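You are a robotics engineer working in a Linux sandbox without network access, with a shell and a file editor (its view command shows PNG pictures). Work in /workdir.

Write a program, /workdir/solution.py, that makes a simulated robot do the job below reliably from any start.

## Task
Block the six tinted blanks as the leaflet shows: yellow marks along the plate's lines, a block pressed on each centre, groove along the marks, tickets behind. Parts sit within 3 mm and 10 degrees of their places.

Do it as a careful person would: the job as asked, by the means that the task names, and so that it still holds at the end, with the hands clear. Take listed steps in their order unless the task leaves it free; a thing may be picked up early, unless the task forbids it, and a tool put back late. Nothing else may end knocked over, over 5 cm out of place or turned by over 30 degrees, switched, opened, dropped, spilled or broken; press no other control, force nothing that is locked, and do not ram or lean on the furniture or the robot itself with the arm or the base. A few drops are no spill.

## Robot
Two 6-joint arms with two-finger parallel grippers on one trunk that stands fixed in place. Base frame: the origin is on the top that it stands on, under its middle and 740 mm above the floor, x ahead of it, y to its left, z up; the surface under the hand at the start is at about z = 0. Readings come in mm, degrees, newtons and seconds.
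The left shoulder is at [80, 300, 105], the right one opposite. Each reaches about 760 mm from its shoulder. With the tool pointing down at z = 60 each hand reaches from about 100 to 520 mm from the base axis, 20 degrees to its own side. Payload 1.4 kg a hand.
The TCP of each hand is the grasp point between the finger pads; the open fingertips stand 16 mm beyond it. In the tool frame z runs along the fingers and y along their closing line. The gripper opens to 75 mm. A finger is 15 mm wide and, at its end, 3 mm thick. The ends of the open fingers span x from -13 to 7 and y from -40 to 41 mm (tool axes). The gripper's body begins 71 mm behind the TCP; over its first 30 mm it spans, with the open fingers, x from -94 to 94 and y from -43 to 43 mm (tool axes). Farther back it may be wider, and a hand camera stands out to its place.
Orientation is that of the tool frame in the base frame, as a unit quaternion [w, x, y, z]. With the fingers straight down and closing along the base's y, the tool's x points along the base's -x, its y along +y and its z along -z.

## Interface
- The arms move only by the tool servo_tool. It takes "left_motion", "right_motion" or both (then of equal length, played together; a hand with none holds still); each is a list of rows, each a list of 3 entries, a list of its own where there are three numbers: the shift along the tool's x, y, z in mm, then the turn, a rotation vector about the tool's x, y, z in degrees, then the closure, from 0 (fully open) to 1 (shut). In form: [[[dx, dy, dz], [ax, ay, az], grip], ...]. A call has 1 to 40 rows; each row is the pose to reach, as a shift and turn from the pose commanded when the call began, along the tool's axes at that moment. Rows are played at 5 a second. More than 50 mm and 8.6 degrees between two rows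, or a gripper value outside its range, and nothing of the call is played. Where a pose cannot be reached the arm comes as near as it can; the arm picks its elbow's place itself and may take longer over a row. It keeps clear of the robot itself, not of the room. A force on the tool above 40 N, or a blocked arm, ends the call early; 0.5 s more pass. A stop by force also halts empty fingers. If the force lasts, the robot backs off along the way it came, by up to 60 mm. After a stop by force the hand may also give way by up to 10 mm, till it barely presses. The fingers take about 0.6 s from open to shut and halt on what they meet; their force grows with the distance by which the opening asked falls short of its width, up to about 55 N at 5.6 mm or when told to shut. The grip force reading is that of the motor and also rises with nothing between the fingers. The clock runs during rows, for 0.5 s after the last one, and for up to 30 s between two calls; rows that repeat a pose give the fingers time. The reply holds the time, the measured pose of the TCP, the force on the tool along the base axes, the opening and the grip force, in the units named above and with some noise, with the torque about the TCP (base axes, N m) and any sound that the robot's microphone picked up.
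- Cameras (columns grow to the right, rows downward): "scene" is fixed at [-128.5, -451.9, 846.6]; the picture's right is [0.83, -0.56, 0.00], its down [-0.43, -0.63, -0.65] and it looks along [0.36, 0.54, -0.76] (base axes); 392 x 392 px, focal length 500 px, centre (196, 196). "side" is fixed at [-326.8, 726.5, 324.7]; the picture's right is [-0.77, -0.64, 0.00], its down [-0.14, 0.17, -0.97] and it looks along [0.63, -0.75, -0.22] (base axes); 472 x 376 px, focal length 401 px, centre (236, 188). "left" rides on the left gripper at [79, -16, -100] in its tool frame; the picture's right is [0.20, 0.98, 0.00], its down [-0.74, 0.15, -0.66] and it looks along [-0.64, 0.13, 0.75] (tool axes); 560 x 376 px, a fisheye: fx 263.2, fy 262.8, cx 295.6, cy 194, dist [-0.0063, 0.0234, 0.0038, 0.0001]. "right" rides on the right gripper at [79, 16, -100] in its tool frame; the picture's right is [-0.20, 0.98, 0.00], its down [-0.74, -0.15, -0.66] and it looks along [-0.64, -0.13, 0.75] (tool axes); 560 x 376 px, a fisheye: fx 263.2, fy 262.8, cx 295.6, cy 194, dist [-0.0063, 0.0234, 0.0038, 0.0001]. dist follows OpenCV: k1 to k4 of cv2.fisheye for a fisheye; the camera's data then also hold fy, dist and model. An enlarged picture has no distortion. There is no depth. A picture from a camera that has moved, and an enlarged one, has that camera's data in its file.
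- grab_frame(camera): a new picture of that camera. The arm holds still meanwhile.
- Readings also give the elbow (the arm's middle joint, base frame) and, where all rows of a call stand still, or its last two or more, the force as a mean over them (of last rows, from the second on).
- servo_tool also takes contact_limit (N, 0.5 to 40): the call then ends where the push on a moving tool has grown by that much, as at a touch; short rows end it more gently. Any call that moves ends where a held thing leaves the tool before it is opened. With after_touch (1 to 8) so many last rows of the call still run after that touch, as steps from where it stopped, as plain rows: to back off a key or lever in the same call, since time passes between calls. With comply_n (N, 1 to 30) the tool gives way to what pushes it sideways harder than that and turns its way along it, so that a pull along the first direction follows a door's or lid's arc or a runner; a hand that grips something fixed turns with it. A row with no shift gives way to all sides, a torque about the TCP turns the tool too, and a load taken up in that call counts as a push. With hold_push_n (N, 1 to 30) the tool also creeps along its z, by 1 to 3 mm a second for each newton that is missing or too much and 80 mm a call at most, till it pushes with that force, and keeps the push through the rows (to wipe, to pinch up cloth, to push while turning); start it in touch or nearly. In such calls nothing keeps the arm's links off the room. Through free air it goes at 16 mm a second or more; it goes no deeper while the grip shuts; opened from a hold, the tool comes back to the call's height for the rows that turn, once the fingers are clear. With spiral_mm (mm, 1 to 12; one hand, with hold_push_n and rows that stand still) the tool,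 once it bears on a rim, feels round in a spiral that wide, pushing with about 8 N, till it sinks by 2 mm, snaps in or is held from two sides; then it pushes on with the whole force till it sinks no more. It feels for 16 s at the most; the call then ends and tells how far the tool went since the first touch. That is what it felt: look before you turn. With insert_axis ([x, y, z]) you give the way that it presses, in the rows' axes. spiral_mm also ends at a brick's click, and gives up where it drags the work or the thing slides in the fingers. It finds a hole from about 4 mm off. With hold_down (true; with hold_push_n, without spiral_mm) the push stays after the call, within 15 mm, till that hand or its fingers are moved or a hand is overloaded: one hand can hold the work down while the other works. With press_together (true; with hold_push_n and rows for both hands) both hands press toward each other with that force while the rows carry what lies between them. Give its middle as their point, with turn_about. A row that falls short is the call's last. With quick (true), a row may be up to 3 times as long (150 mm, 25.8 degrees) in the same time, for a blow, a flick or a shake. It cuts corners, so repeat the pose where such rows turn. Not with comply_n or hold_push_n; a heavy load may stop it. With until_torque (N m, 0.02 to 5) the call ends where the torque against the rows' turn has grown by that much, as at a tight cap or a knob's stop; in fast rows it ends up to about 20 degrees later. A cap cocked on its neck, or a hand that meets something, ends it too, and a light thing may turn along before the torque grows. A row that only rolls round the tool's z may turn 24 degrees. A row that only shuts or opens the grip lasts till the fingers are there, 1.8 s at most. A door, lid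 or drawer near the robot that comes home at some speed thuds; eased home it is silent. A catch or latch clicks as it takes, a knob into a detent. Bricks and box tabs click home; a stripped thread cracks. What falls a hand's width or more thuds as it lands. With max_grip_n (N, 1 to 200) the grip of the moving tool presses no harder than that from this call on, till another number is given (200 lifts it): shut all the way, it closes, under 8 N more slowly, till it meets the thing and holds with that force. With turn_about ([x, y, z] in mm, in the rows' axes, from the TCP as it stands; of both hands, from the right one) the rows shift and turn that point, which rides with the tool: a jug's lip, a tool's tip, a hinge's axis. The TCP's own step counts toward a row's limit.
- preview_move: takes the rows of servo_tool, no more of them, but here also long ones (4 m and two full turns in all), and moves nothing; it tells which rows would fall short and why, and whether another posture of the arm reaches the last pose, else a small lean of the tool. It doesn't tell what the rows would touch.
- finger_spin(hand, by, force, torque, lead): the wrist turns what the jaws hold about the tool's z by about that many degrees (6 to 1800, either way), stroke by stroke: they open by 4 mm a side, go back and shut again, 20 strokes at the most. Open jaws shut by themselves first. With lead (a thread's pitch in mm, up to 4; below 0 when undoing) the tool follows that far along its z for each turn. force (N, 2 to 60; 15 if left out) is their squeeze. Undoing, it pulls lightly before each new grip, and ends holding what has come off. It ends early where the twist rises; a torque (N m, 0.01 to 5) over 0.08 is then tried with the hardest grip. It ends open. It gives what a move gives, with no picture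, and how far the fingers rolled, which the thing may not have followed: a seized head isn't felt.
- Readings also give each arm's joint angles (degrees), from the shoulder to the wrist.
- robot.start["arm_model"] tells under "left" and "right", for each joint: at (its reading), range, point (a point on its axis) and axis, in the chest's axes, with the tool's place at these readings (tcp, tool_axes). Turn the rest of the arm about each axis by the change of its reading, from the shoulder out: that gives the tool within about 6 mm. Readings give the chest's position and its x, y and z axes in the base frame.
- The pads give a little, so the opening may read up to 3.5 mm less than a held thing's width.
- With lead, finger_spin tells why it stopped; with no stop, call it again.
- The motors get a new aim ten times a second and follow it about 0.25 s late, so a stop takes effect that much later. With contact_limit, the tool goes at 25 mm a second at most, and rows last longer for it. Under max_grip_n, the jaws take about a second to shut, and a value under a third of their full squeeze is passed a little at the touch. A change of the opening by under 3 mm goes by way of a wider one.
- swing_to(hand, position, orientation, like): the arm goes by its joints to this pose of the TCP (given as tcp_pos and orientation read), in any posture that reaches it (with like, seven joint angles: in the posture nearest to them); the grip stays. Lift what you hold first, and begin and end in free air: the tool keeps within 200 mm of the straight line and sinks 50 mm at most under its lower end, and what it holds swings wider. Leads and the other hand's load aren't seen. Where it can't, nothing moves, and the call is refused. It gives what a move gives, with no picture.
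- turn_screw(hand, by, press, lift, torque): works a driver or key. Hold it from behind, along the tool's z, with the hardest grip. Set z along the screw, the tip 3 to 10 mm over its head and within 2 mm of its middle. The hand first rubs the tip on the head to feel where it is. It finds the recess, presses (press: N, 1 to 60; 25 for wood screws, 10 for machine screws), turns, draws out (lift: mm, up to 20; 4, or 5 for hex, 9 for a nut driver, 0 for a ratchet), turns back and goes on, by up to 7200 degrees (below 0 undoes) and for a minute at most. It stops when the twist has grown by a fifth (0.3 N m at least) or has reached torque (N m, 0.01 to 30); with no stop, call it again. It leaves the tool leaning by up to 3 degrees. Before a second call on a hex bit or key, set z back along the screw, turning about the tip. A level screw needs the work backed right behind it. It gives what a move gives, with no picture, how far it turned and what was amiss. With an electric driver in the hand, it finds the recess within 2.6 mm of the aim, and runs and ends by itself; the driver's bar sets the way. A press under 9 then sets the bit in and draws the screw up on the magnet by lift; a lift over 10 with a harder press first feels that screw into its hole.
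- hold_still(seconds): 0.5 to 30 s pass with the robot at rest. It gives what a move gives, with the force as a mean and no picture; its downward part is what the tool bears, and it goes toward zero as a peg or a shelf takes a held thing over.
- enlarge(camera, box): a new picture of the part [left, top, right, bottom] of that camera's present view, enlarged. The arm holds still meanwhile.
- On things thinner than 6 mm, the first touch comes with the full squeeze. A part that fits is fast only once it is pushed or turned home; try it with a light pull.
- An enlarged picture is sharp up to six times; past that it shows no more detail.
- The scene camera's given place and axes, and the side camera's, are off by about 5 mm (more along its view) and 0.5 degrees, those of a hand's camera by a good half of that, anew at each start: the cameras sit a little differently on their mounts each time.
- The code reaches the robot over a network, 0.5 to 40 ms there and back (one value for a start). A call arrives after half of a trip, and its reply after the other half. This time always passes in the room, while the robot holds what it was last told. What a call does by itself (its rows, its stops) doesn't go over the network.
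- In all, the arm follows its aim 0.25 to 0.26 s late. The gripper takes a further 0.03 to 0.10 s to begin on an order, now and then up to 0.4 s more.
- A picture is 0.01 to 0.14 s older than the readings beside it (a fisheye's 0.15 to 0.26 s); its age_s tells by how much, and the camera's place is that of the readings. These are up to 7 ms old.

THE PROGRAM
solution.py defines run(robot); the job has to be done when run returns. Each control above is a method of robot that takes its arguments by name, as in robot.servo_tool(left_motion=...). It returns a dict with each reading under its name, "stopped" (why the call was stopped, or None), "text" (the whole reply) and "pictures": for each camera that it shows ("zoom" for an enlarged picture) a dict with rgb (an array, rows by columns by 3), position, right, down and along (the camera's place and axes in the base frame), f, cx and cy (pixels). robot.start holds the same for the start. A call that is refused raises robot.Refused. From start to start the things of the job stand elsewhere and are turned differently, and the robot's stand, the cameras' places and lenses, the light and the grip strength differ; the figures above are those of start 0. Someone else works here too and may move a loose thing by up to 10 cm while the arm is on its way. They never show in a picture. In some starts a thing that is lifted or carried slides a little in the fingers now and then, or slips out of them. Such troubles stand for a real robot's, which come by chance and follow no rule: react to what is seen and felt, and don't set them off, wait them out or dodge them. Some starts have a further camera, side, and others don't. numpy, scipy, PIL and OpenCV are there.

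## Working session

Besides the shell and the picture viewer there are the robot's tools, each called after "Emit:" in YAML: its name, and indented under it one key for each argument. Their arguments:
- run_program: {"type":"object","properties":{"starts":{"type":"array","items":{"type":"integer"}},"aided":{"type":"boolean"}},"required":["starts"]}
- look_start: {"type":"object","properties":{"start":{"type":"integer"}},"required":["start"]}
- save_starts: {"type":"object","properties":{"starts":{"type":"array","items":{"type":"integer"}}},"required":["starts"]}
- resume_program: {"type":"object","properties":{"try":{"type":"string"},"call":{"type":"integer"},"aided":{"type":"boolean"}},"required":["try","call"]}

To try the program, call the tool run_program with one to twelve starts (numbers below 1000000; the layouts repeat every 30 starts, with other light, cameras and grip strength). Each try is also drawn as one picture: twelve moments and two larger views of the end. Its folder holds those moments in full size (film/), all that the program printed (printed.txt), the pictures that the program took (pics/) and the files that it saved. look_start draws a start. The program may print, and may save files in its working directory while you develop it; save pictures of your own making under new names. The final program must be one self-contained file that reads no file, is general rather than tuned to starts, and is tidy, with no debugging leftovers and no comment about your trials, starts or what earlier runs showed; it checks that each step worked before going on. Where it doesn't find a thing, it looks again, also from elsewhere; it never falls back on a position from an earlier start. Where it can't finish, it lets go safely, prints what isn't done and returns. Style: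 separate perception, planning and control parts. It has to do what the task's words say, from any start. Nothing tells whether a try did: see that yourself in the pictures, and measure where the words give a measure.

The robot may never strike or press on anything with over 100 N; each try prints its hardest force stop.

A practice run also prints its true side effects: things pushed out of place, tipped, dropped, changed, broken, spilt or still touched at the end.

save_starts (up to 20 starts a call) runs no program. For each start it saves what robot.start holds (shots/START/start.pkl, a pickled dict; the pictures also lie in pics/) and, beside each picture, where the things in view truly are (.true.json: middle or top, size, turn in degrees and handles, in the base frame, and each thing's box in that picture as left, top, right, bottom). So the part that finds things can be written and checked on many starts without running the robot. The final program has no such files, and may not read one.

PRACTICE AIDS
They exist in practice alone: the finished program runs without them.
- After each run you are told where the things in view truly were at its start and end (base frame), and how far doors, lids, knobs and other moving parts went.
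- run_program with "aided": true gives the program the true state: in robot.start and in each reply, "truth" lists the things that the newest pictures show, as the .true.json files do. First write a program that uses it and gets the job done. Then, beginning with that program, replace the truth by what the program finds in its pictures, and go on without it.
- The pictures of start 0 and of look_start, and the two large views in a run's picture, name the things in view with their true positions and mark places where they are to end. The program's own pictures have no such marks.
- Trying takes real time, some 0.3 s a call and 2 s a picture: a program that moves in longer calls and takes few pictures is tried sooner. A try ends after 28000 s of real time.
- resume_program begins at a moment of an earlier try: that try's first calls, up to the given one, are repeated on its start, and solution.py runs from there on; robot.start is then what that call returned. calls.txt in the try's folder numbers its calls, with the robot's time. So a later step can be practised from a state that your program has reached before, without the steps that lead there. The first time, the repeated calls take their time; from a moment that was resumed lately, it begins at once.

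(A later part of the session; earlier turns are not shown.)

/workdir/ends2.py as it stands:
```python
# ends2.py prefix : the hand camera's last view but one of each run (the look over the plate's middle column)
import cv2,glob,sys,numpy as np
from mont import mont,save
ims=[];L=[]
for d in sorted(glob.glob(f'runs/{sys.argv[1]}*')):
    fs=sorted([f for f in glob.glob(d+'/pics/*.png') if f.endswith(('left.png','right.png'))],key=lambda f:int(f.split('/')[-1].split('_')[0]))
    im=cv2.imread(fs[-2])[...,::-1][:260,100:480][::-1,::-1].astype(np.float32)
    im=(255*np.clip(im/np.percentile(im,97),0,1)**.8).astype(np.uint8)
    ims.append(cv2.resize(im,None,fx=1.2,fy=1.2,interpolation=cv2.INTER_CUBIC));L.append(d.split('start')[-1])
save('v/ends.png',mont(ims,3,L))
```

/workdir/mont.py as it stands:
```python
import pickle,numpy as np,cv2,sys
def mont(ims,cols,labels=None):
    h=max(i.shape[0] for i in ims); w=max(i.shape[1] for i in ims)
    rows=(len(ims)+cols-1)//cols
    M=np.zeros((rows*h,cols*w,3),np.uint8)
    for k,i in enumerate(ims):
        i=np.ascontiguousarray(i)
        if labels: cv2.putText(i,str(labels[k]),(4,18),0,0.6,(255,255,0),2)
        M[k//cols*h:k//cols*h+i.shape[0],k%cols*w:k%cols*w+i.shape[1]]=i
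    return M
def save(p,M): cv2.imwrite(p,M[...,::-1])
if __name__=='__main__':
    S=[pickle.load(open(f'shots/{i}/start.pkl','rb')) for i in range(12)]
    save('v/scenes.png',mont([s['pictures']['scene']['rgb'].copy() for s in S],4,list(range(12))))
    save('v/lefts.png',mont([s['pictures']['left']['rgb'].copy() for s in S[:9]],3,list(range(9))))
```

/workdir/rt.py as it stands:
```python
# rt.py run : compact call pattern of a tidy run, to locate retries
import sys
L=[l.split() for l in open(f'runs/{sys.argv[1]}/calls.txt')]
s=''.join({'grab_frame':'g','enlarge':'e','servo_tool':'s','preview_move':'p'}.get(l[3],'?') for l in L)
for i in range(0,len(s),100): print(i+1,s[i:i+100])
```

View /workdir/v/b2.png

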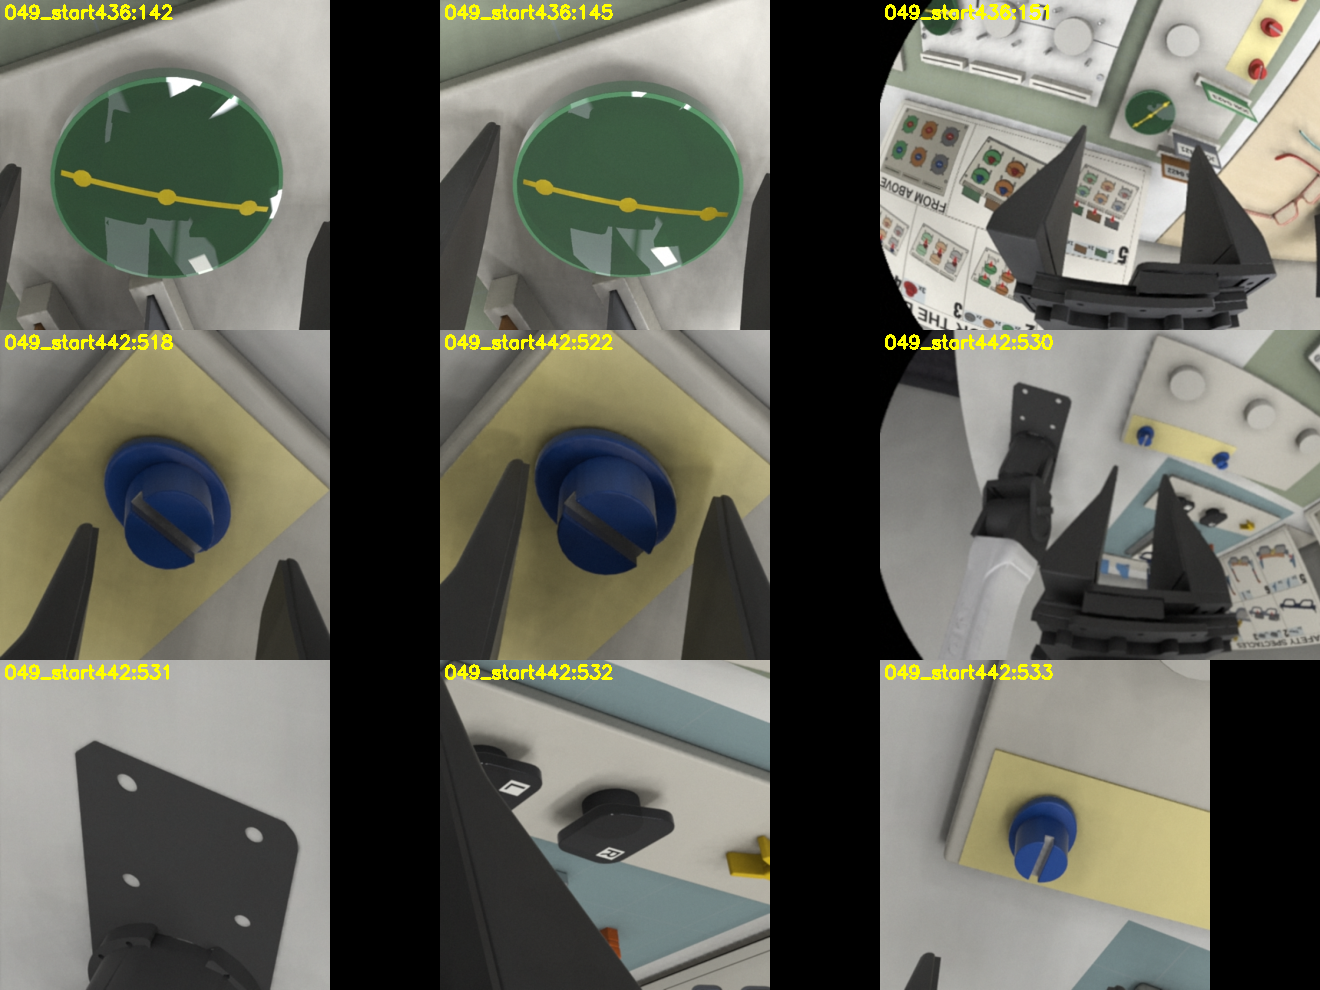

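Emit:
run_program:
  starts: [448,449,450,451,452,453,7205,31417,52011,90044,123456,777777]

```text
start 448: the program ran to its end; ended at 601 s after 687 calls; force stops 0; side effects: none; picture: runs/050_start448/film.png
truly, at the start (base frame, mm): tinted blank middle [274.0, 233.0, 24.0], turned -56.0 degrees; edging block middle [260.0, 311.0, 16.0], turned -91.0 degrees; tinted blank middle [333.0, -148.0, 24.0], turned -148.0 degrees; edging block middle [140.0, -200.0, 16.0], turned -98.0 degrees; job ticket middle [462.0, 296.0, 33.0], turned -91.0 degrees; tinted blank middle [165.0, -126.0, 24.0], turned -18.0 degrees; edging block middle [305.0, 310.0, 16.0], turned -91.0 degrees; tinted blank middle [359.0, 232.0, 24.0], turned -116.0 degrees; edging block middle [184.0, -206.0, 16.0], turned -98.0 degrees; job ticket middle [497.0, 295.0, 33.0], turned -91.0 degrees; tinted blank middle [444.0, 231.0, 24.0], turned -31.0 degrees; edging block middle [350.0, 309.0, 16.0], turned -91.0 degrees; tinted blank middle [249.0, -137.0, 24.0], turned -78.0 degrees; edging block middle [229.0, -212.0, 16.0], turned -98.0 degrees; job ticket middle [392.0, 297.0, 33.0], turned -91.0 degrees; blank board middle [370.0, 266.0, 11.0], turned -91.0 degrees
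truly, at the end (base frame, mm): tinted blank middle [313.0, 116.0, 26.0], turned -90.0 degrees; edging block middle [312.0, -45.0, 36.0], turned 89.0 degrees; tinted blank middle [392.0, 115.0, 26.0], turned -90.0 degrees; edging block middle [393.0, 116.0, 36.0], turned -91.0 degrees; job ticket middle [453.0, 116.0, 35.0], turned -90.0 degrees; tinted blank middle [393.0, 35.0, 26.0], turned -90.0 degrees; edging block middle [313.0, 116.0, 36.0], turned -90.0 degrees; tinted blank middle [312.0, 36.0, 26.0], turned -90.0 degrees; edging block middle [393.0, 36.0, 36.0], turned -90.0 degrees; job ticket middle [452.0, 36.0, 35.0], turned -90.0 degrees; tinted blank middle [312.0, -44.0, 26.0], turned -91.0 degrees; edging block middle [312.0, 36.0, 36.0], turned -90.0 degrees; tinted blank middle [392.0, -46.0, 26.0], turned -90.0 degrees; edging block middle [393.0, -45.0, 36.0], turned 90.0 degrees; job ticket middle [453.0, -44.0, 35.0], turned -90.0 degrees; blank board middle [370.0, 266.0, 11.0], turned -91.0 degrees
truly, parts that move: teal right temple turns from 0 (shut) to 89 (open) degrees: 0 at the start, 0 to 0 on the way, 0 at the end

start 449: the program ran to its end; ended at 718 s after 818 calls; force stops 0; side effects: none; picture: runs/050_start449/film.png
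truly, at the start (base frame, mm): tinted blank middle [260.0, 265.0, 24.0], turned -57.0 degrees; edging block middle [249.0, 342.0, 16.0], turned -92.0 degrees; tinted blank middle [446.0, -117.0, 24.0], turned -140.0 degrees; edging block middle [261.0, -193.0, 16.0], turned -90.0 degrees; job ticket middle [450.0, 322.0, 33.0], turned -92.0 degrees; tinted blank middle [276.0, -116.0, 24.0], turned -10.0 degrees; edging block middle [290.0, 355.0, 16.0], turned -158.0 degrees; tinted blank middle [345.0, 261.0, 24.0], turned -117.0 degrees; edging block middle [306.0, -193.0, 16.0], turned -90.0 degrees; job ticket middle [485.0, 321.0, 33.0], turned -92.0 degrees; tinted blank middle [430.0, 258.0, 24.0], turned -32.0 degrees; edging block middle [339.0, 339.0, 16.0], turned -92.0 degrees; tinted blank middle [361.0, -116.0, 24.0], turned -70.0 degrees; edging block middle [351.0, -193.0, 16.0], turned -90.0 degrees; job ticket middle [380.0, 325.0, 33.0], turned -92.0 degrees; right safety lens middle [358.0, -306.0, 23.0], turned -90.0 degrees
truly, at the end (base frame, mm): tinted blank middle [393.0, 165.0, 26.0], turned -90.0 degrees; edging block middle [312.0, 6.0, 36.0], turned -92.0 degrees; tinted blank middle [313.0, 164.0, 26.0], turned -90.0 degrees; edging block middle [393.0, 84.0, 36.0], turned -90.0 degrees; job ticket middle [454.0, 165.0, 35.0], turned -90.0 degrees; tinted blank middle [393.0, 85.0, 26.0], turned 90.0 degrees; edging block middle [312.0, 164.0, 36.0], turned 89.0 degrees; tinted blank middle [312.0, 85.0, 26.0], turned -90.0 degrees; edging block middle [394.0, 167.0, 36.0], turned -91.0 degrees; job ticket middle [453.0, 84.0, 35.0], turned -90.0 degrees; tinted blank middle [312.0, 5.0, 26.0], turned -91.0 degrees; edging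 block middle [313.0, 85.0, 36.0], turned -91.0 degrees; tinted blank middle [393.0, 4.0, 26.0], turned -90.0 degrees; edging block middle [392.0, 4.0, 36.0], turned 90.0 degrees; job ticket middle [453.0, 6.0, 35.0], turned -90.0 degrees; blank board middle [357.0, 295.0, 11.0], turned -92.0 degrees
truly, parts that move: left frame hinge turns from 0 (shut) to 80 (open) degrees: 0 at the start, 0 to 0 on the way, 0 at the end; teal right temple turns from 0 (shut) to 89 (open) degrees: 0 at the start, 0 to 0 on the way, 0 at the end

start 450: the program ran to its end; ended at 622 s after 683 calls; force stops 0; side effects: none; picture: runs/050_start450/film.png
truly, at the start (base frame, mm): tinted blank middle [274.0, 259.0, 24.0], turned -51.0 degrees; edging block middle [254.0, 335.0, 16.0], turned -86.0 degrees; tinted blank middle [351.0, -120.0, 24.0], turned -141.0 degrees; edging block middle [160.0, -184.0, 16.0], turned 59.0 degrees; job ticket middle [457.0, 336.0, 33.0], turned -86.0 degrees; tinted blank middle [181.0, -117.0, 24.0], turned -11.0 degrees; edging block middle [299.0, 338.0, 16.0], turned -86.0 degrees; tinted blank middle [359.0, 264.0, 24.0], turned -111.0 degrees; edging block middle [209.0, -194.0, 16.0], turned -91.0 degrees; job ticket middle [492.0, 338.0, 33.0], turned -86.0 degrees; tinted blank middle [444.0, 270.0, 24.0], turned -26.0 degrees; edging block middle [344.0, 341.0, 16.0], turned -86.0 degrees; tinted blank middle [266.0, -118.0, 24.0], turned -71.0 degrees; edging block middle [254.0, -195.0, 16.0], turned -91.0 degrees; job ticket middle [387.0, 331.0, 33.0], turned -86.0 degrees; right safety lens middle [358.0, -306.0, 23.0], turned -90.0 degrees
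truly, at the end (base frame, mm): tinted blank middle [312.0, 166.0, 26.0], turned -90.0 degrees; edging block middle [312.0, 5.0, 36.0], turned -91.0 degrees; tinted blank middle [392.0, 166.0, 26.0], turned -90.0 degrees; edging block middle [391.0, 165.0, 36.0], turned -90.0 degrees; job ticket middle [453.0, 164.0, 35.0], turned -90.0 degrees; tinted blank middle [392.0, 85.0, 26.0], turned 90.0 degrees; edging block middle [312.0, 165.0, 36.0], turned -90.0 degrees; tinted blank middle [312.0, 85.0, 26.0], turned -90.0 degrees; edging block middle [392.0, 85.0, 36.0], turned 90.0 degrees; job ticket middle [452.0, 85.0, 35.0], turned -90.0 degrees; tinted blank middle [392.0, 5.0, 26.0], turned 90.0 degrees; edging block middle [311.0, 85.0, 36.0], turned -90.0 degrees; tinted blank middle [312.0, 5.0, 26.0], turned -90.0 degrees; edging block middle [393.0, 4.0, 36.0], turned 90.0 degrees; job ticket middle [453.0, 5.0, 35.0], turned -90.0 degrees; blank board middle [367.0, 299.0, 11.0], turned -87.0 degrees
truly, parts that move: left frame hinge turns from 0 (shut) to 80 (open) degrees: 0 at the start, 0 to 0 on the way, 0 at the end; teal right temple turns from 0 (shut) to 89 (open) degrees: 0 at the start, 0 to 0 on the way, 0 at the end

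start 451: the program ran to its end; ended at 770 s after 842 calls; force stops 0; side effects: none; picture: runs/050_start451/film.png
truly, at the start (base frame, mm): tinted blank middle [231.0, 219.0, 24.0], turned -58.0 degrees; edging block middle [210.0, 313.0, 16.0], turned 164.0 degrees; tinted blank middle [419.0, -167.0, 24.0], turned -142.0 degrees; edging block middle [231.0, -237.0, 16.0], turned -92.0 degrees; job ticket middle [421.0, 274.0, 33.0], turned -93.0 degrees; tinted blank middle [249.0, -160.0, 24.0], turned -12.0 degrees; edging block middle [265.0, 294.0, 16.0], turned -93.0 degrees; tinted blank middle [316.0, 214.0, 24.0], turned -118.0 degrees; edging block middle [276.0, -238.0, 16.0], turned -92.0 degrees; job ticket middle [456.0, 272.0, 33.0], turned -93.0 degrees; tinted blank middle [401.0, 210.0, 24.0], turned -33.0 degrees; edging block middle [319.0, 303.0, 16.0], turned 91.0 degrees; tinted blank middle [334.0, -164.0, 24.0], turned -72.0 degrees; edging block middle [321.0, -240.0, 16.0], turned -92.0 degrees; job ticket middle [352.0, 278.0, 33.0], turned -93.0 degrees; nose piece middle [401.0, -355.0, 14.0], turned -90.0 degrees
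truly, at the end (base frame, mm): tinted blank middle [343.0, 116.0, 26.0], turned -90.0 degrees; edging block middle [261.0, 115.0, 36.0], turned 90.0 degrees; tinted blank middle [262.0, 114.0, 26.0], turned -90.0 degrees; edging block middle [342.0, 36.0, 36.0], turned 90.0 degrees; job ticket middle [402.0, 115.0, 35.0], turned -90.0 degrees; tinted blank middle [264.0, 34.0, 26.0], turned 90.0 degrees; edging block middle [261.0, -45.0, 36.0], turned -92.0 degrees; tinted blank middle [342.0, 35.0, 26.0], turned -90.0 degrees; edging block middle [342.0, -45.0, 36.0], turned 90.0 degrees; job ticket middle [403.0, 35.0, 35.0], turned -90.0 degrees; tinted blank middle [262.0, -45.0, 26.0], turned -91.0 degrees; edging block middle [265.0, 34.0, 36.0], turned -89.0 degrees; tinted blank middle [342.0, -45.0, 26.0], turned -89.0 degrees; edging block middle [343.0, 115.0, 36.0], turned -90.0 degrees; job ticket middle [404.0, -46.0, 35.0], turned -90.0 degrees; blank board middle [328.0, 248.0, 11.0], turned -93.0 degrees
truly, parts that move: teal right temple turns from 0 (shut) to 89 (open) degrees: 0 at the start, 0 to 0 on the way, 0 at the end

start 452: the program ran to its end; ended at 537 s after 602 calls; force stops 0; side effects: none; picture: runs/050_start452/film.png
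truly, at the start (base frame, mm): tinted blank middle [259.0, 359.0, 24.0], turned -48.0 degrees; edging block middle [234.0, 434.0, 16.0], turned -83.0 degrees; tinted blank middle [359.0, -35.0, 24.0], turned -143.0 degrees; edging block middle [170.0, -102.0, 16.0], turned -93.0 degrees; job ticket middle [436.0, 448.0, 33.0], turned -83.0 degrees; tinted blank middle [189.0, -26.0, 24.0], turned -13.0 degrees; edging block middle [279.0, 440.0, 16.0], turned -83.0 degrees; tinted blank middle [343.0, 371.0, 24.0], turned -108.0 degrees; edging block middle [215.0, -104.0, 16.0], turned -93.0 degrees; job ticket middle [471.0, 453.0, 33.0], turned -83.0 degrees; tinted blank middle [428.0, 382.0, 24.0], turned -23.0 degrees; edging block middle [324.0, 446.0, 16.0], turned -83.0 degrees; tinted blank middle [274.0, -31.0, 24.0], turned -73.0 degrees; edging block middle [260.0, -107.0, 16.0], turned -93.0 degrees; job ticket middle [367.0, 439.0, 33.0], turned -83.0 degrees; left frame hinge middle [366.0, -316.0, 42.0], turned to 0.0 degrees (shut 0.0, open 80.0)
truly, at the end (base frame, mm): tinted blank middle [313.0, 266.0, 26.0], turned -91.0 degrees; edging block middle [312.0, 186.0, 36.0], turned -90.0 degrees; tinted blank middle [393.0, 265.0, 26.0], turned -90.0 degrees; edging block middle [393.0, 265.0, 36.0], turned -90.0 degrees; job ticket middle [453.0, 265.0, 35.0], turned -90.0 degrees; tinted blank middle [391.0, 185.0, 26.0], turned 90.0 degrees; edging block middle [313.0, 266.0, 36.0], turned -91.0 degrees; tinted blank middle [313.0, 185.0, 26.0], turned -90.0 degrees; edging block middle [392.0, 106.0, 36.0], turned -90.0 degrees; job ticket middle [453.0, 185.0, 35.0], turned -90.0 degrees; tinted blank middle [312.0, 105.0, 26.0],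 turned -90.0 degrees; edging block middle [312.0, 106.0, 36.0], turned -91.0 degrees; tinted blank middle [393.0, 105.0, 26.0], turned -90.0 degrees; edging block middle [392.0, 185.0, 36.0], turned 90.0 degrees; job ticket middle [455.0, 106.0, 35.0], turned -90.0 degrees; right frame hinge middle [366.0, -454.0, 42.0], turned to 0.0 degrees (shut 0.0, open 80.0)
truly, parts that move: left frame hinge turns from 0 (shut) to 80 (open) degrees: 0 at the start, 0 to 0 on the way, 0 at the end; teal right temple turns from 0 (shut) to 89 (open) degrees: 0 at the start, 0 to 0 on the way, 0 at the end; right frame hinge turns from 0 (shut) to 80 (open) degrees: 0 at the start, 0 to 0 on the way, 0 at the end

start 453: the program ran to its end; ended at 683 s after 757 calls; force stops 0; side effects: none; picture: runs/050_start453/film.png
truly, at the start (base frame, mm): tinted blank middle [252.0, 287.0, 24.0], turned -56.0 degrees; edging block middle [238.0, 364.0, 16.0], turned -91.0 degrees; tinted blank middle [455.0, -113.0, 24.0], turned -140.0 degrees; edging block middle [270.0, -188.0, 16.0], turned -90.0 degrees; job ticket middle [440.0, 349.0, 33.0], turned -91.0 degrees; tinted blank middle [285.0, -111.0, 24.0], turned -10.0 degrees; edging block middle [283.0, 363.0, 16.0], turned -91.0 degrees; tinted blank middle [337.0, 285.0, 24.0], turned -116.0 degrees; edging block middle [315.0, -189.0, 16.0], turned -90.0 degrees; job ticket middle [475.0, 348.0, 33.0], turned -91.0 degrees; tinted blank middle [422.0, 284.0, 24.0], turned -31.0 degrees; edging block middle [333.0, 349.0, 16.0], turned 75.0 degrees; tinted blank middle [370.0, -112.0, 24.0], turned -70.0 degrees; edging block middle [360.0, -189.0, 16.0], turned -90.0 degrees; job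 ticket middle [370.0, 350.0, 33.0], turned -91.0 degrees; right safety lens middle [358.0, -306.0, 23.0], turned -90.0 degrees
truly, at the end (base frame, mm): tinted blank middle [393.0, 165.0, 26.0], turned -90.0 degrees; edging block middle [311.0, 5.0, 36.0], turned 89.0 degrees; tinted blank middle [314.0, 165.0, 26.0], turned -90.0 degrees; edging block middle [394.0, 85.0, 36.0], turned -90.0 degrees; job ticket middle [453.0, 165.0, 35.0], turned -90.0 degrees; tinted blank middle [392.0, 85.0, 26.0], turned 90.0 degrees; edging block middle [314.0, 165.0, 36.0], turned -90.0 degrees; tinted blank middle [313.0, 86.0, 26.0], turned -90.0 degrees; edging block middle [392.0, 166.0, 36.0], turned -90.0 degrees; job ticket middle [453.0, 85.0, 35.0], turned -90.0 degrees; tinted blank middle [312.0, 5.0, 26.0], turned -91.0 degrees; edging block middle [313.0, 86.0, 36.0], turned 90.0 degrees; tinted blank middle [392.0, 5.0, 26.0], turned 90.0 degrees; edging block middle [393.0, 5.0, 36.0], turned 90.0 degrees; job ticket middle [453.0, 6.0, 35.0], turned -89.0 degrees; blank board middle [347.0, 320.0, 11.0], turned -91.0 degrees
truly, parts that move: teal right temple turns from 0 (shut) to 89 (open) degrees: 0 at the start, 0 to 0 on the way, 0 at the end; left frame hinge turns from 0 (shut) to 80 (open) degrees: 0 at the start, 0 to 0 on the way, 0 at the end

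start 7205: the program ran to its end; ended at 790 s after 836 calls; force stops 0; side effects: none; picture: runs/050_start7205/film.png
truly, at the start (base frame, mm): tinted blank middle [229.0, 226.0, 24.0], turned -51.0 degrees; edging block middle [210.0, 301.0, 16.0], turned -86.0 degrees; tinted blank middle [338.0, -150.0, 24.0], turned -146.0 degrees; edging block middle [127.0, -224.0, 16.0], turned 142.0 degrees; job ticket middle [412.0, 302.0, 33.0], turned -86.0 degrees; tinted blank middle [169.0, -131.0, 24.0], turned -16.0 degrees; edging block middle [255.0, 304.0, 16.0], turned -86.0 degrees; tinted blank middle [314.0, 231.0, 24.0], turned -111.0 degrees; edging block middle [175.0, -225.0, 16.0], turned 163.0 degrees; job ticket middle [447.0, 304.0, 33.0], turned -86.0 degrees; tinted blank middle [399.0, 236.0, 24.0], turned -26.0 degrees; edging block middle [300.0, 307.0, 16.0], turned -86.0 degrees; tinted blank middle [254.0, -141.0, 24.0], turned -76.0 degrees; edging block middle [235.0, -216.0, 16.0], turned -96.0 degrees; job ticket middle [342.0, 298.0, 33.0], turned -86.0 degrees; nose piece middle [401.0, -355.0, 14.0], turned -90.0 degrees
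truly, at the end (base frame, mm): tinted blank middle [343.0, 115.0, 26.0], turned -90.0 degrees; edging block middle [263.0, -44.0, 36.0], turned 88.0 degrees; tinted blank middle [262.0, 114.0, 26.0], turned 90.0 degrees; edging block middle [342.0, -44.0, 36.0], turned 89.0 degrees; job ticket middle [402.0, 115.0, 35.0], turned -90.0 degrees; tinted blank middle [342.0, 35.0, 26.0], turned -90.0 degrees; edging block middle [262.0, 114.0, 36.0], turned -90.0 degrees; tinted blank middle [262.0, 36.0, 26.0], turned -90.0 degrees; edging block middle [343.0, 115.0, 36.0], turned -87.0 degrees; job ticket middle [402.0, 36.0, 35.0], turned -90.0 degrees; tinted blank middle [342.0, -45.0, 26.0], turned 90.0 degrees; edging block middle [262.0, 35.0, 36.0], turned -90.0 degrees; tinted blank middle [264.0, -44.0, 26.0], turned 89.0 degrees; edging block middle [342.0, 35.0, 36.0], turned 89.0 degrees; job ticket middle [403.0, -44.0, 35.0], turned -90.0 degrees; blank board middle [321.0, 266.0, 11.0], turned -86.0 degrees
truly, parts that move: teal right temple turns from 0 (shut) to 89 (open) degrees: 0 at the start, 0 to 0 on the way, 0 at the end
Trying again for the block on the back green blank: the right arm stopped: right hand out of reach, approached as far as the arm can

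start 31417: the program ran to its end; ended at 585 s after 652 calls; force stops 0; side effects: none; picture: runs/050_start31417/film.png
truly, at the start (base frame, mm): tinted blank middle [228.0, 279.0, 24.0], turned -54.0 degrees; edging block middle [195.0, 351.0, 16.0], turned 117.0 degrees; tinted blank middle [449.0, -97.0, 24.0], turned -129.0 degrees; edging block middle [283.0, -210.0, 16.0], turned -79.0 degrees; job ticket middle [414.0, 347.0, 33.0], turned -89.0 degrees; tinted blank middle [283.0, -131.0, 24.0], turned 1.0 degrees; edging block middle [244.0, 349.0, 16.0], turned 164.0 degrees; tinted blank middle [313.0, 281.0, 24.0], turned -114.0 degrees; edging block middle [328.0, -201.0, 16.0], turned -79.0 degrees; job ticket middle [449.0, 348.0, 33.0], turned -89.0 degrees; tinted blank middle [398.0, 282.0, 24.0], turned -29.0 degrees; edging block middle [302.0, 357.0, 16.0], turned -89.0 degrees; tinted blank middle [366.0, -114.0, 24.0], turned -59.0 degrees; edging block middle [372.0, -192.0, 16.0], turned -79.0 degrees; job ticket middle [344.0, 346.0, 33.0], turned -89.0 degrees; right safety lens middle [358.0, -306.0, 23.0], turned -90.0 degrees
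truly, at the end (base frame, mm): tinted blank middle [313.0, 165.0, 26.0], turned -90.0 degrees; edging block middle [312.0, 5.0, 36.0], turned 88.0 degrees; tinted blank middle [393.0, 164.0, 26.0], turned -90.0 degrees; edging block middle [393.0, 165.0, 36.0], turned -90.0 degrees; job ticket middle [453.0, 164.0, 35.0], turned -90.0 degrees; tinted blank middle [393.0, 86.0, 26.0], turned 90.0 degrees; edging block middle [312.0, 165.0, 36.0], turned 89.0 degrees; tinted blank middle [313.0, 86.0, 26.0], turned -90.0 degrees; edging block middle [394.0, 85.0, 36.0], turned -90.0 degrees; job ticket middle [453.0, 84.0, 35.0], turned -90.0 degrees; tinted blank middle [313.0, 5.0, 26.0], turned -92.0 degrees; edging block middle [313.0, 86.0, 36.0], turned -90.0 degrees; tinted blank middle [393.0, 4.0, 26.0], turned -90.0 degrees; edging block middle [392.0, 5.0, 36.0], turned 90.0 degrees; job ticket middle [453.0, 6.0, 35.0], turned -90.0 degrees; blank board middle [322.0, 315.0, 11.0], turned -89.0 degrees
truly, parts that move: left frame hinge turns from 0 (shut) to 80 (open) degrees: 0 at the start, 0 to 0 on the way, 0 at the end; teal right temple turns from 0 (shut) to 89 (open) degrees: 0 at the start, 0 to 0 on the way, 0 at the end

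start 52011: the program ran to its end; ended at 619 s after 704 calls; force stops 0; side effects: none; picture: runs/050_start52011/film.png
truly, at the start (base frame, mm): tinted blank middle [219.0, 339.0, 24.0], turned -56.0 degrees; edging block middle [206.0, 416.0, 16.0], turned -91.0 degrees; tinted blank middle [381.0, -48.0, 24.0], turned -127.0 degrees; edging block middle [217.0, -164.0, 16.0], turned -77.0 degrees; job ticket middle [407.0, 400.0, 33.0], turned -91.0 degrees; tinted blank middle [215.0, -86.0, 24.0], turned 3.0 degrees; edging block middle [251.0, 415.0, 16.0], turned -91.0 degrees; tinted blank middle [304.0, 337.0, 24.0], turned -116.0 degrees; edging block middle [261.0, -154.0, 16.0], turned -77.0 degrees; job ticket middle [442.0, 399.0, 33.0], turned -91.0 degrees; tinted blank middle [389.0, 335.0, 24.0], turned -31.0 degrees; edging block middle [296.0, 414.0, 16.0], turned -91.0 degrees; tinted blank middle [298.0, -67.0, 24.0], turned -57.0 degrees; edging block middle [305.0, -144.0, 16.0], turned -77.0 degrees; job ticket middle [337.0, 401.0, 33.0], turned -91.0 degrees; teal right temple middle [200.0, 579.0, 7.0], turned to 0.0 degrees (shut 0.0, open 89.0)
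truly, at the end (base frame, mm): tinted blank middle [262.0, 215.0, 26.0], turned -90.0 degrees; edging block middle [262.0, 135.0, 36.0], turned 89.0 degrees; tinted blank middle [342.0, 215.0, 26.0], turned -90.0 degrees; edging block middle [342.0, 55.0, 36.0], turned 89.0 degrees; job ticket middle [403.0, 215.0, 35.0], turned -90.0 degrees; tinted blank middle [342.0, 135.0, 26.0], turned -90.0 degrees; edging block middle [262.0, 55.0, 36.0], turned -90.0 degrees; tinted blank middle [262.0, 136.0, 26.0], turned 90.0 degrees; edging block middle [342.0, 214.0, 36.0], turned -90.0 degrees; job ticket middle [403.0, 136.0, 35.0], turned -90.0 degrees; tinted blank middle [262.0, 56.0, 26.0], turned -89.0 degrees; edging block middle [262.0, 215.0, 36.0], turned -90.0 degrees; tinted blank middle [342.0, 55.0, 26.0], turned -90.0 degrees; edging block middle [342.0, 136.0, 36.0], turned 90.0 degrees; job ticket middle [403.0, 56.0, 35.0], turned -89.0 degrees; frame front middle [301.0, -435.0, 28.0], turned -90.0 degrees
truly, parts that move: teal right temple turns from 0 (shut) to 89 (open) degrees: 0 at the start, 0 to 0 on the way, 0 at the end

start 90044: the program ran to its end; ended at 615 s after 667 calls; force stops 0; side effects: none; picture: runs/050_start90044/film.png
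truly, at the start (base frame, mm): tinted blank middle [117.0, 559.0, 24.0], turned -52.0 degrees; edging block middle [98.0, 635.0, 16.0], turned -87.0 degrees; tinted blank middle [345.0, 199.0, 24.0], turned -130.0 degrees; edging block middle [175.0, 92.0, 16.0], turned -80.0 degrees; job ticket middle [301.0, 632.0, 33.0], turned -87.0 degrees; tinted blank middle [177.0, 170.0, 24.0], turned 0.0 degrees; edging block middle [134.0, 643.0, 16.0], turned 105.0 degrees; tinted blank middle [202.0, 563.0, 24.0], turned -112.0 degrees; edging block middle [220.0, 99.0, 16.0], turned -80.0 degrees; job ticket middle [336.0, 634.0, 33.0], turned -87.0 degrees; tinted blank middle [286.0, 567.0, 24.0], turned -27.0 degrees; edging block middle [188.0, 639.0, 16.0], turned -87.0 degrees; tinted blank middle [261.0, 184.0, 24.0], turned -60.0 degrees; edging block middle [264.0, 107.0, 16.0], turned -80.0 degrees; job ticket middle [231.0, 629.0, 33.0], turned -87.0 degrees; leaflet middle [540.0, 346.0, 133.0], turned -90.0 degrees
truly, at the end (base frame, mm): tinted blank middle [213.0, 464.0, 26.0], turned -89.0 degrees; edging block middle [212.0, 465.0, 36.0], turned 91.0 degrees; tinted blank middle [293.0, 465.0, 26.0], turned -90.0 degrees; edging block middle [293.0, 466.0, 36.0], turned -90.0 degrees; job ticket middle [353.0, 464.0, 35.0], turned -90.0 degrees; tinted blank middle [212.0, 385.0, 26.0], turned 90.0 degrees; edging block middle [213.0, 304.0, 36.0], turned 89.0 degrees; tinted blank middle [293.0, 385.0, 26.0], turned -91.0 degrees; edging block middle [292.0, 386.0, 36.0], turned -90.0 degrees; job ticket middle [353.0, 384.0, 35.0], turned -90.0 degrees; tinted blank middle [292.0, 304.0, 26.0], turned -90.0 degrees; edging block middle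 [212.0, 385.0, 36.0], turned -90.0 degrees; tinted blank middle [212.0, 304.0, 26.0], turned 90.0 degrees; edging block middle [292.0, 305.0, 36.0], turned 90.0 degrees; job ticket middle [353.0, 304.0, 35.0], turned -90.0 degrees; right frame hinge middle [266.0, -254.0, 42.0], turned to 0.0 degrees (shut 0.0, open 80.0)
truly, parts that move: right frame hinge turns from 0 (shut) to 80 (open) degrees: 0 at the start, 0 to 0 on the way, 0 at the end

start 123456: the program ran to its end; ended at 559 s after 664 calls; force stops 0; side effects: none; picture: runs/050_start123456/film.png
truly, at the start (base frame, mm): tinted blank middle [204.0, 589.0, 24.0], turned -56.0 degrees; edging block middle [190.0, 666.0, 16.0], turned -91.0 degrees; tinted blank middle [428.0, 168.0, 24.0], turned -141.0 degrees; edging block middle [224.0, 104.0, 16.0], turned -15.0 degrees; job ticket middle [392.0, 650.0, 33.0], turned -91.0 degrees; tinted blank middle [258.0, 172.0, 24.0], turned -11.0 degrees; edging block middle [233.0, 673.0, 16.0], turned 81.0 degrees; tinted blank middle [289.0, 587.0, 24.0], turned -116.0 degrees; edging block middle [286.0, 95.0, 16.0], turned -91.0 degrees; job ticket middle [427.0, 649.0, 33.0], turned -91.0 degrees; tinted blank middle [374.0, 585.0, 24.0], turned -31.0 degrees; edging block middle [280.0, 664.0, 16.0], turned -91.0 degrees; tinted blank middle [343.0, 170.0, 24.0], turned -71.0 degrees; edging block middle [331.0, 94.0, 16.0], turned -91.0 degrees; job ticket middle [322.0, 651.0, 33.0], turned -91.0 degrees; right frame hinge middle [366.0, -254.0, 42.0], turned to 0.0 degrees (shut 0.0, open 80.0)
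truly, at the end (base frame, mm): tinted blank middle [313.0, 464.0, 26.0], turned -90.0 degrees; edging block middle [312.0, 465.0, 36.0], turned -91.0 degrees; tinted blank middle [393.0, 465.0, 26.0], turned -90.0 degrees; edging block middle [393.0, 466.0, 36.0], turned -90.0 degrees; job ticket middle [453.0, 466.0, 35.0], turned -90.0 degrees; tinted blank middle [393.0, 385.0, 26.0], turned 90.0 degrees; edging block middle [312.0, 385.0, 36.0], turned 89.0 degrees; tinted blank middle [312.0, 384.0, 26.0], turned -91.0 degrees; edging block middle [394.0, 385.0, 36.0], turned -90.0 degrees; job ticket middle [453.0, 386.0, 35.0], turned -90.0 degrees; tinted blank middle [312.0, 305.0, 26.0], turned -91.0 degrees; edging block middle [312.0, 305.0, 36.0], turned -91.0 degrees; tinted blank middle [392.0, 305.0, 26.0], turned -90.0 degrees; edging block middle [392.0, 306.0, 36.0], turned -91.0 degrees; job ticket middle [453.0, 304.0, 35.0], turned -90.0 degrees; left side shield middle [270.0, -364.0, 29.0], turned -90.0 degrees
truly, parts that move: right frame hinge turns from 0 (shut) to 80 (open) degrees: 0 at the start, 0 to 0 on the way, 0 at the end

start 777777: the program ran to its end; ended at 657 s after 729 calls; force stops 0; side effects: none; picture: runs/050_start777777/film.png
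truly, at the start (base frame, mm): tinted blank middle [284.0, 292.0, 24.0], turned -58.0 degrees; edging block middle [273.0, 370.0, 16.0], turned -93.0 degrees; tinted blank middle [440.0, -123.0, 24.0], turned -135.0 degrees; edging block middle [262.0, -216.0, 16.0], turned -85.0 degrees; job ticket middle [474.0, 347.0, 33.0], turned -93.0 degrees; tinted blank middle [270.0, -138.0, 24.0], turned -5.0 degrees; edging block middle [326.0, 368.0, 16.0], turned 80.0 degrees; tinted blank middle [369.0, 288.0, 24.0], turned -118.0 degrees; edging block middle [307.0, -212.0, 16.0], turned -85.0 degrees; job ticket middle [509.0, 345.0, 33.0], turned -93.0 degrees; tinted blank middle [454.0, 283.0, 24.0], turned -33.0 degrees; edging block middle [363.0, 365.0, 16.0], turned -93.0 degrees; tinted blank middle [355.0, -130.0, 24.0], turned -65.0 degrees; edging block middle [352.0, -208.0, 16.0], turned -85.0 degrees; job ticket middle [405.0, 351.0, 33.0], turned -93.0 degrees; right safety lens middle [358.0, -306.0, 23.0], turned -90.0 degrees
truly, at the end (base frame, mm): tinted blank middle [393.0, 165.0, 26.0], turned -90.0 degrees; edging block middle [313.0, 5.0, 36.0], turned -90.0 degrees; tinted blank middle [312.0, 165.0, 26.0], turned -90.0 degrees; edging block middle [393.0, 166.0, 36.0], turned -90.0 degrees; job ticket middle [453.0, 164.0, 35.0], turned -90.0 degrees; tinted blank middle [393.0, 85.0, 26.0], turned 90.0 degrees; edging block middle [312.0, 165.0, 36.0], turned 90.0 degrees; tinted blank middle [312.0, 85.0, 26.0], turned 90.0 degrees; edging block middle [392.0, 7.0, 36.0], turned 90.0 degrees; job ticket middle [453.0, 86.0, 35.0], turned -90.0 degrees; tinted blank middle [392.0, 5.0, 26.0], turned -90.0 degrees; edging block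 middle [312.0, 85.0, 36.0], turned -90.0 degrees; tinted blank middle [313.0, 5.0, 26.0], turned -89.0 degrees; edging block middle [394.0, 86.0, 36.0], turned -90.0 degrees; job ticket middle [453.0, 6.0, 35.0], turned -90.0 degrees; blank board middle [380.0, 321.0, 11.0], turned -93.0 degrees
truly, parts that move: teal right temple turns from 0 (shut) to 89 (open) degrees: 0 at the start, 0 to 0 on the way, 0 at the end; left frame hinge turns from 0 (shut) to 80 (open) degrees: 0 at the start, 0 to 0 on the way, 0 at the end
```

```bash
cd /workdir; python3 ends2.py 050; python3 rt.py 050_start7205; cat src/*.py | cmp - solution.py && cmp solution.py runs/050_start448/solution.py && echo same
```

```text
1 gpsppsgeppsggeeeeeeeeeepsppsgegeeeeeppsgeeppsgeeeppsgppsgeeeppsgeeeppsgeeppsgeppsgeeeeppsgepppssgesg
101 essgepsssgesgessssssssgesssssssgessgessgepssspppssgesgessgepsgesgessgessgepppsgesgessgepsgesgessssge
201 ssgessgepppssgessgessgepssgesgessssssssgessssssgessgessgepppsgesgessgepssgesgesssssssgessgessgepppss
301 gesgesssgessgepsssgesgesssgessgesgessgessgepppssgesgessgepsgesgesssgesssgesgesgesssssssgepppsgesgess
401 gepsgesgesgesssssssgepppssgessgessgepsssgesgessssssssgessssssssgesssssgesgesssssssgeppppsgesgessgess
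501 gepssgesgesssgesgesssssssgepspppsgesgessgepssgesgessgesgesgessssssssgesgesgesgesssgesgesssssssgeppps
601 ssgesss?pspppssgeeeppsspppsgesgessgepsgesgesssssgesgesssssssgepsspppssgesgessgepsgesgessssssssgessge
701 ssgesgessgepppsgesgessgepsgesgesssssssgessssssssgesssssgessgesgessgepppsgesgesgessgepssgesgessgessge
801 sgessgeppsgeeeeeppsgeeeeeppsgeeeeeps
same
```

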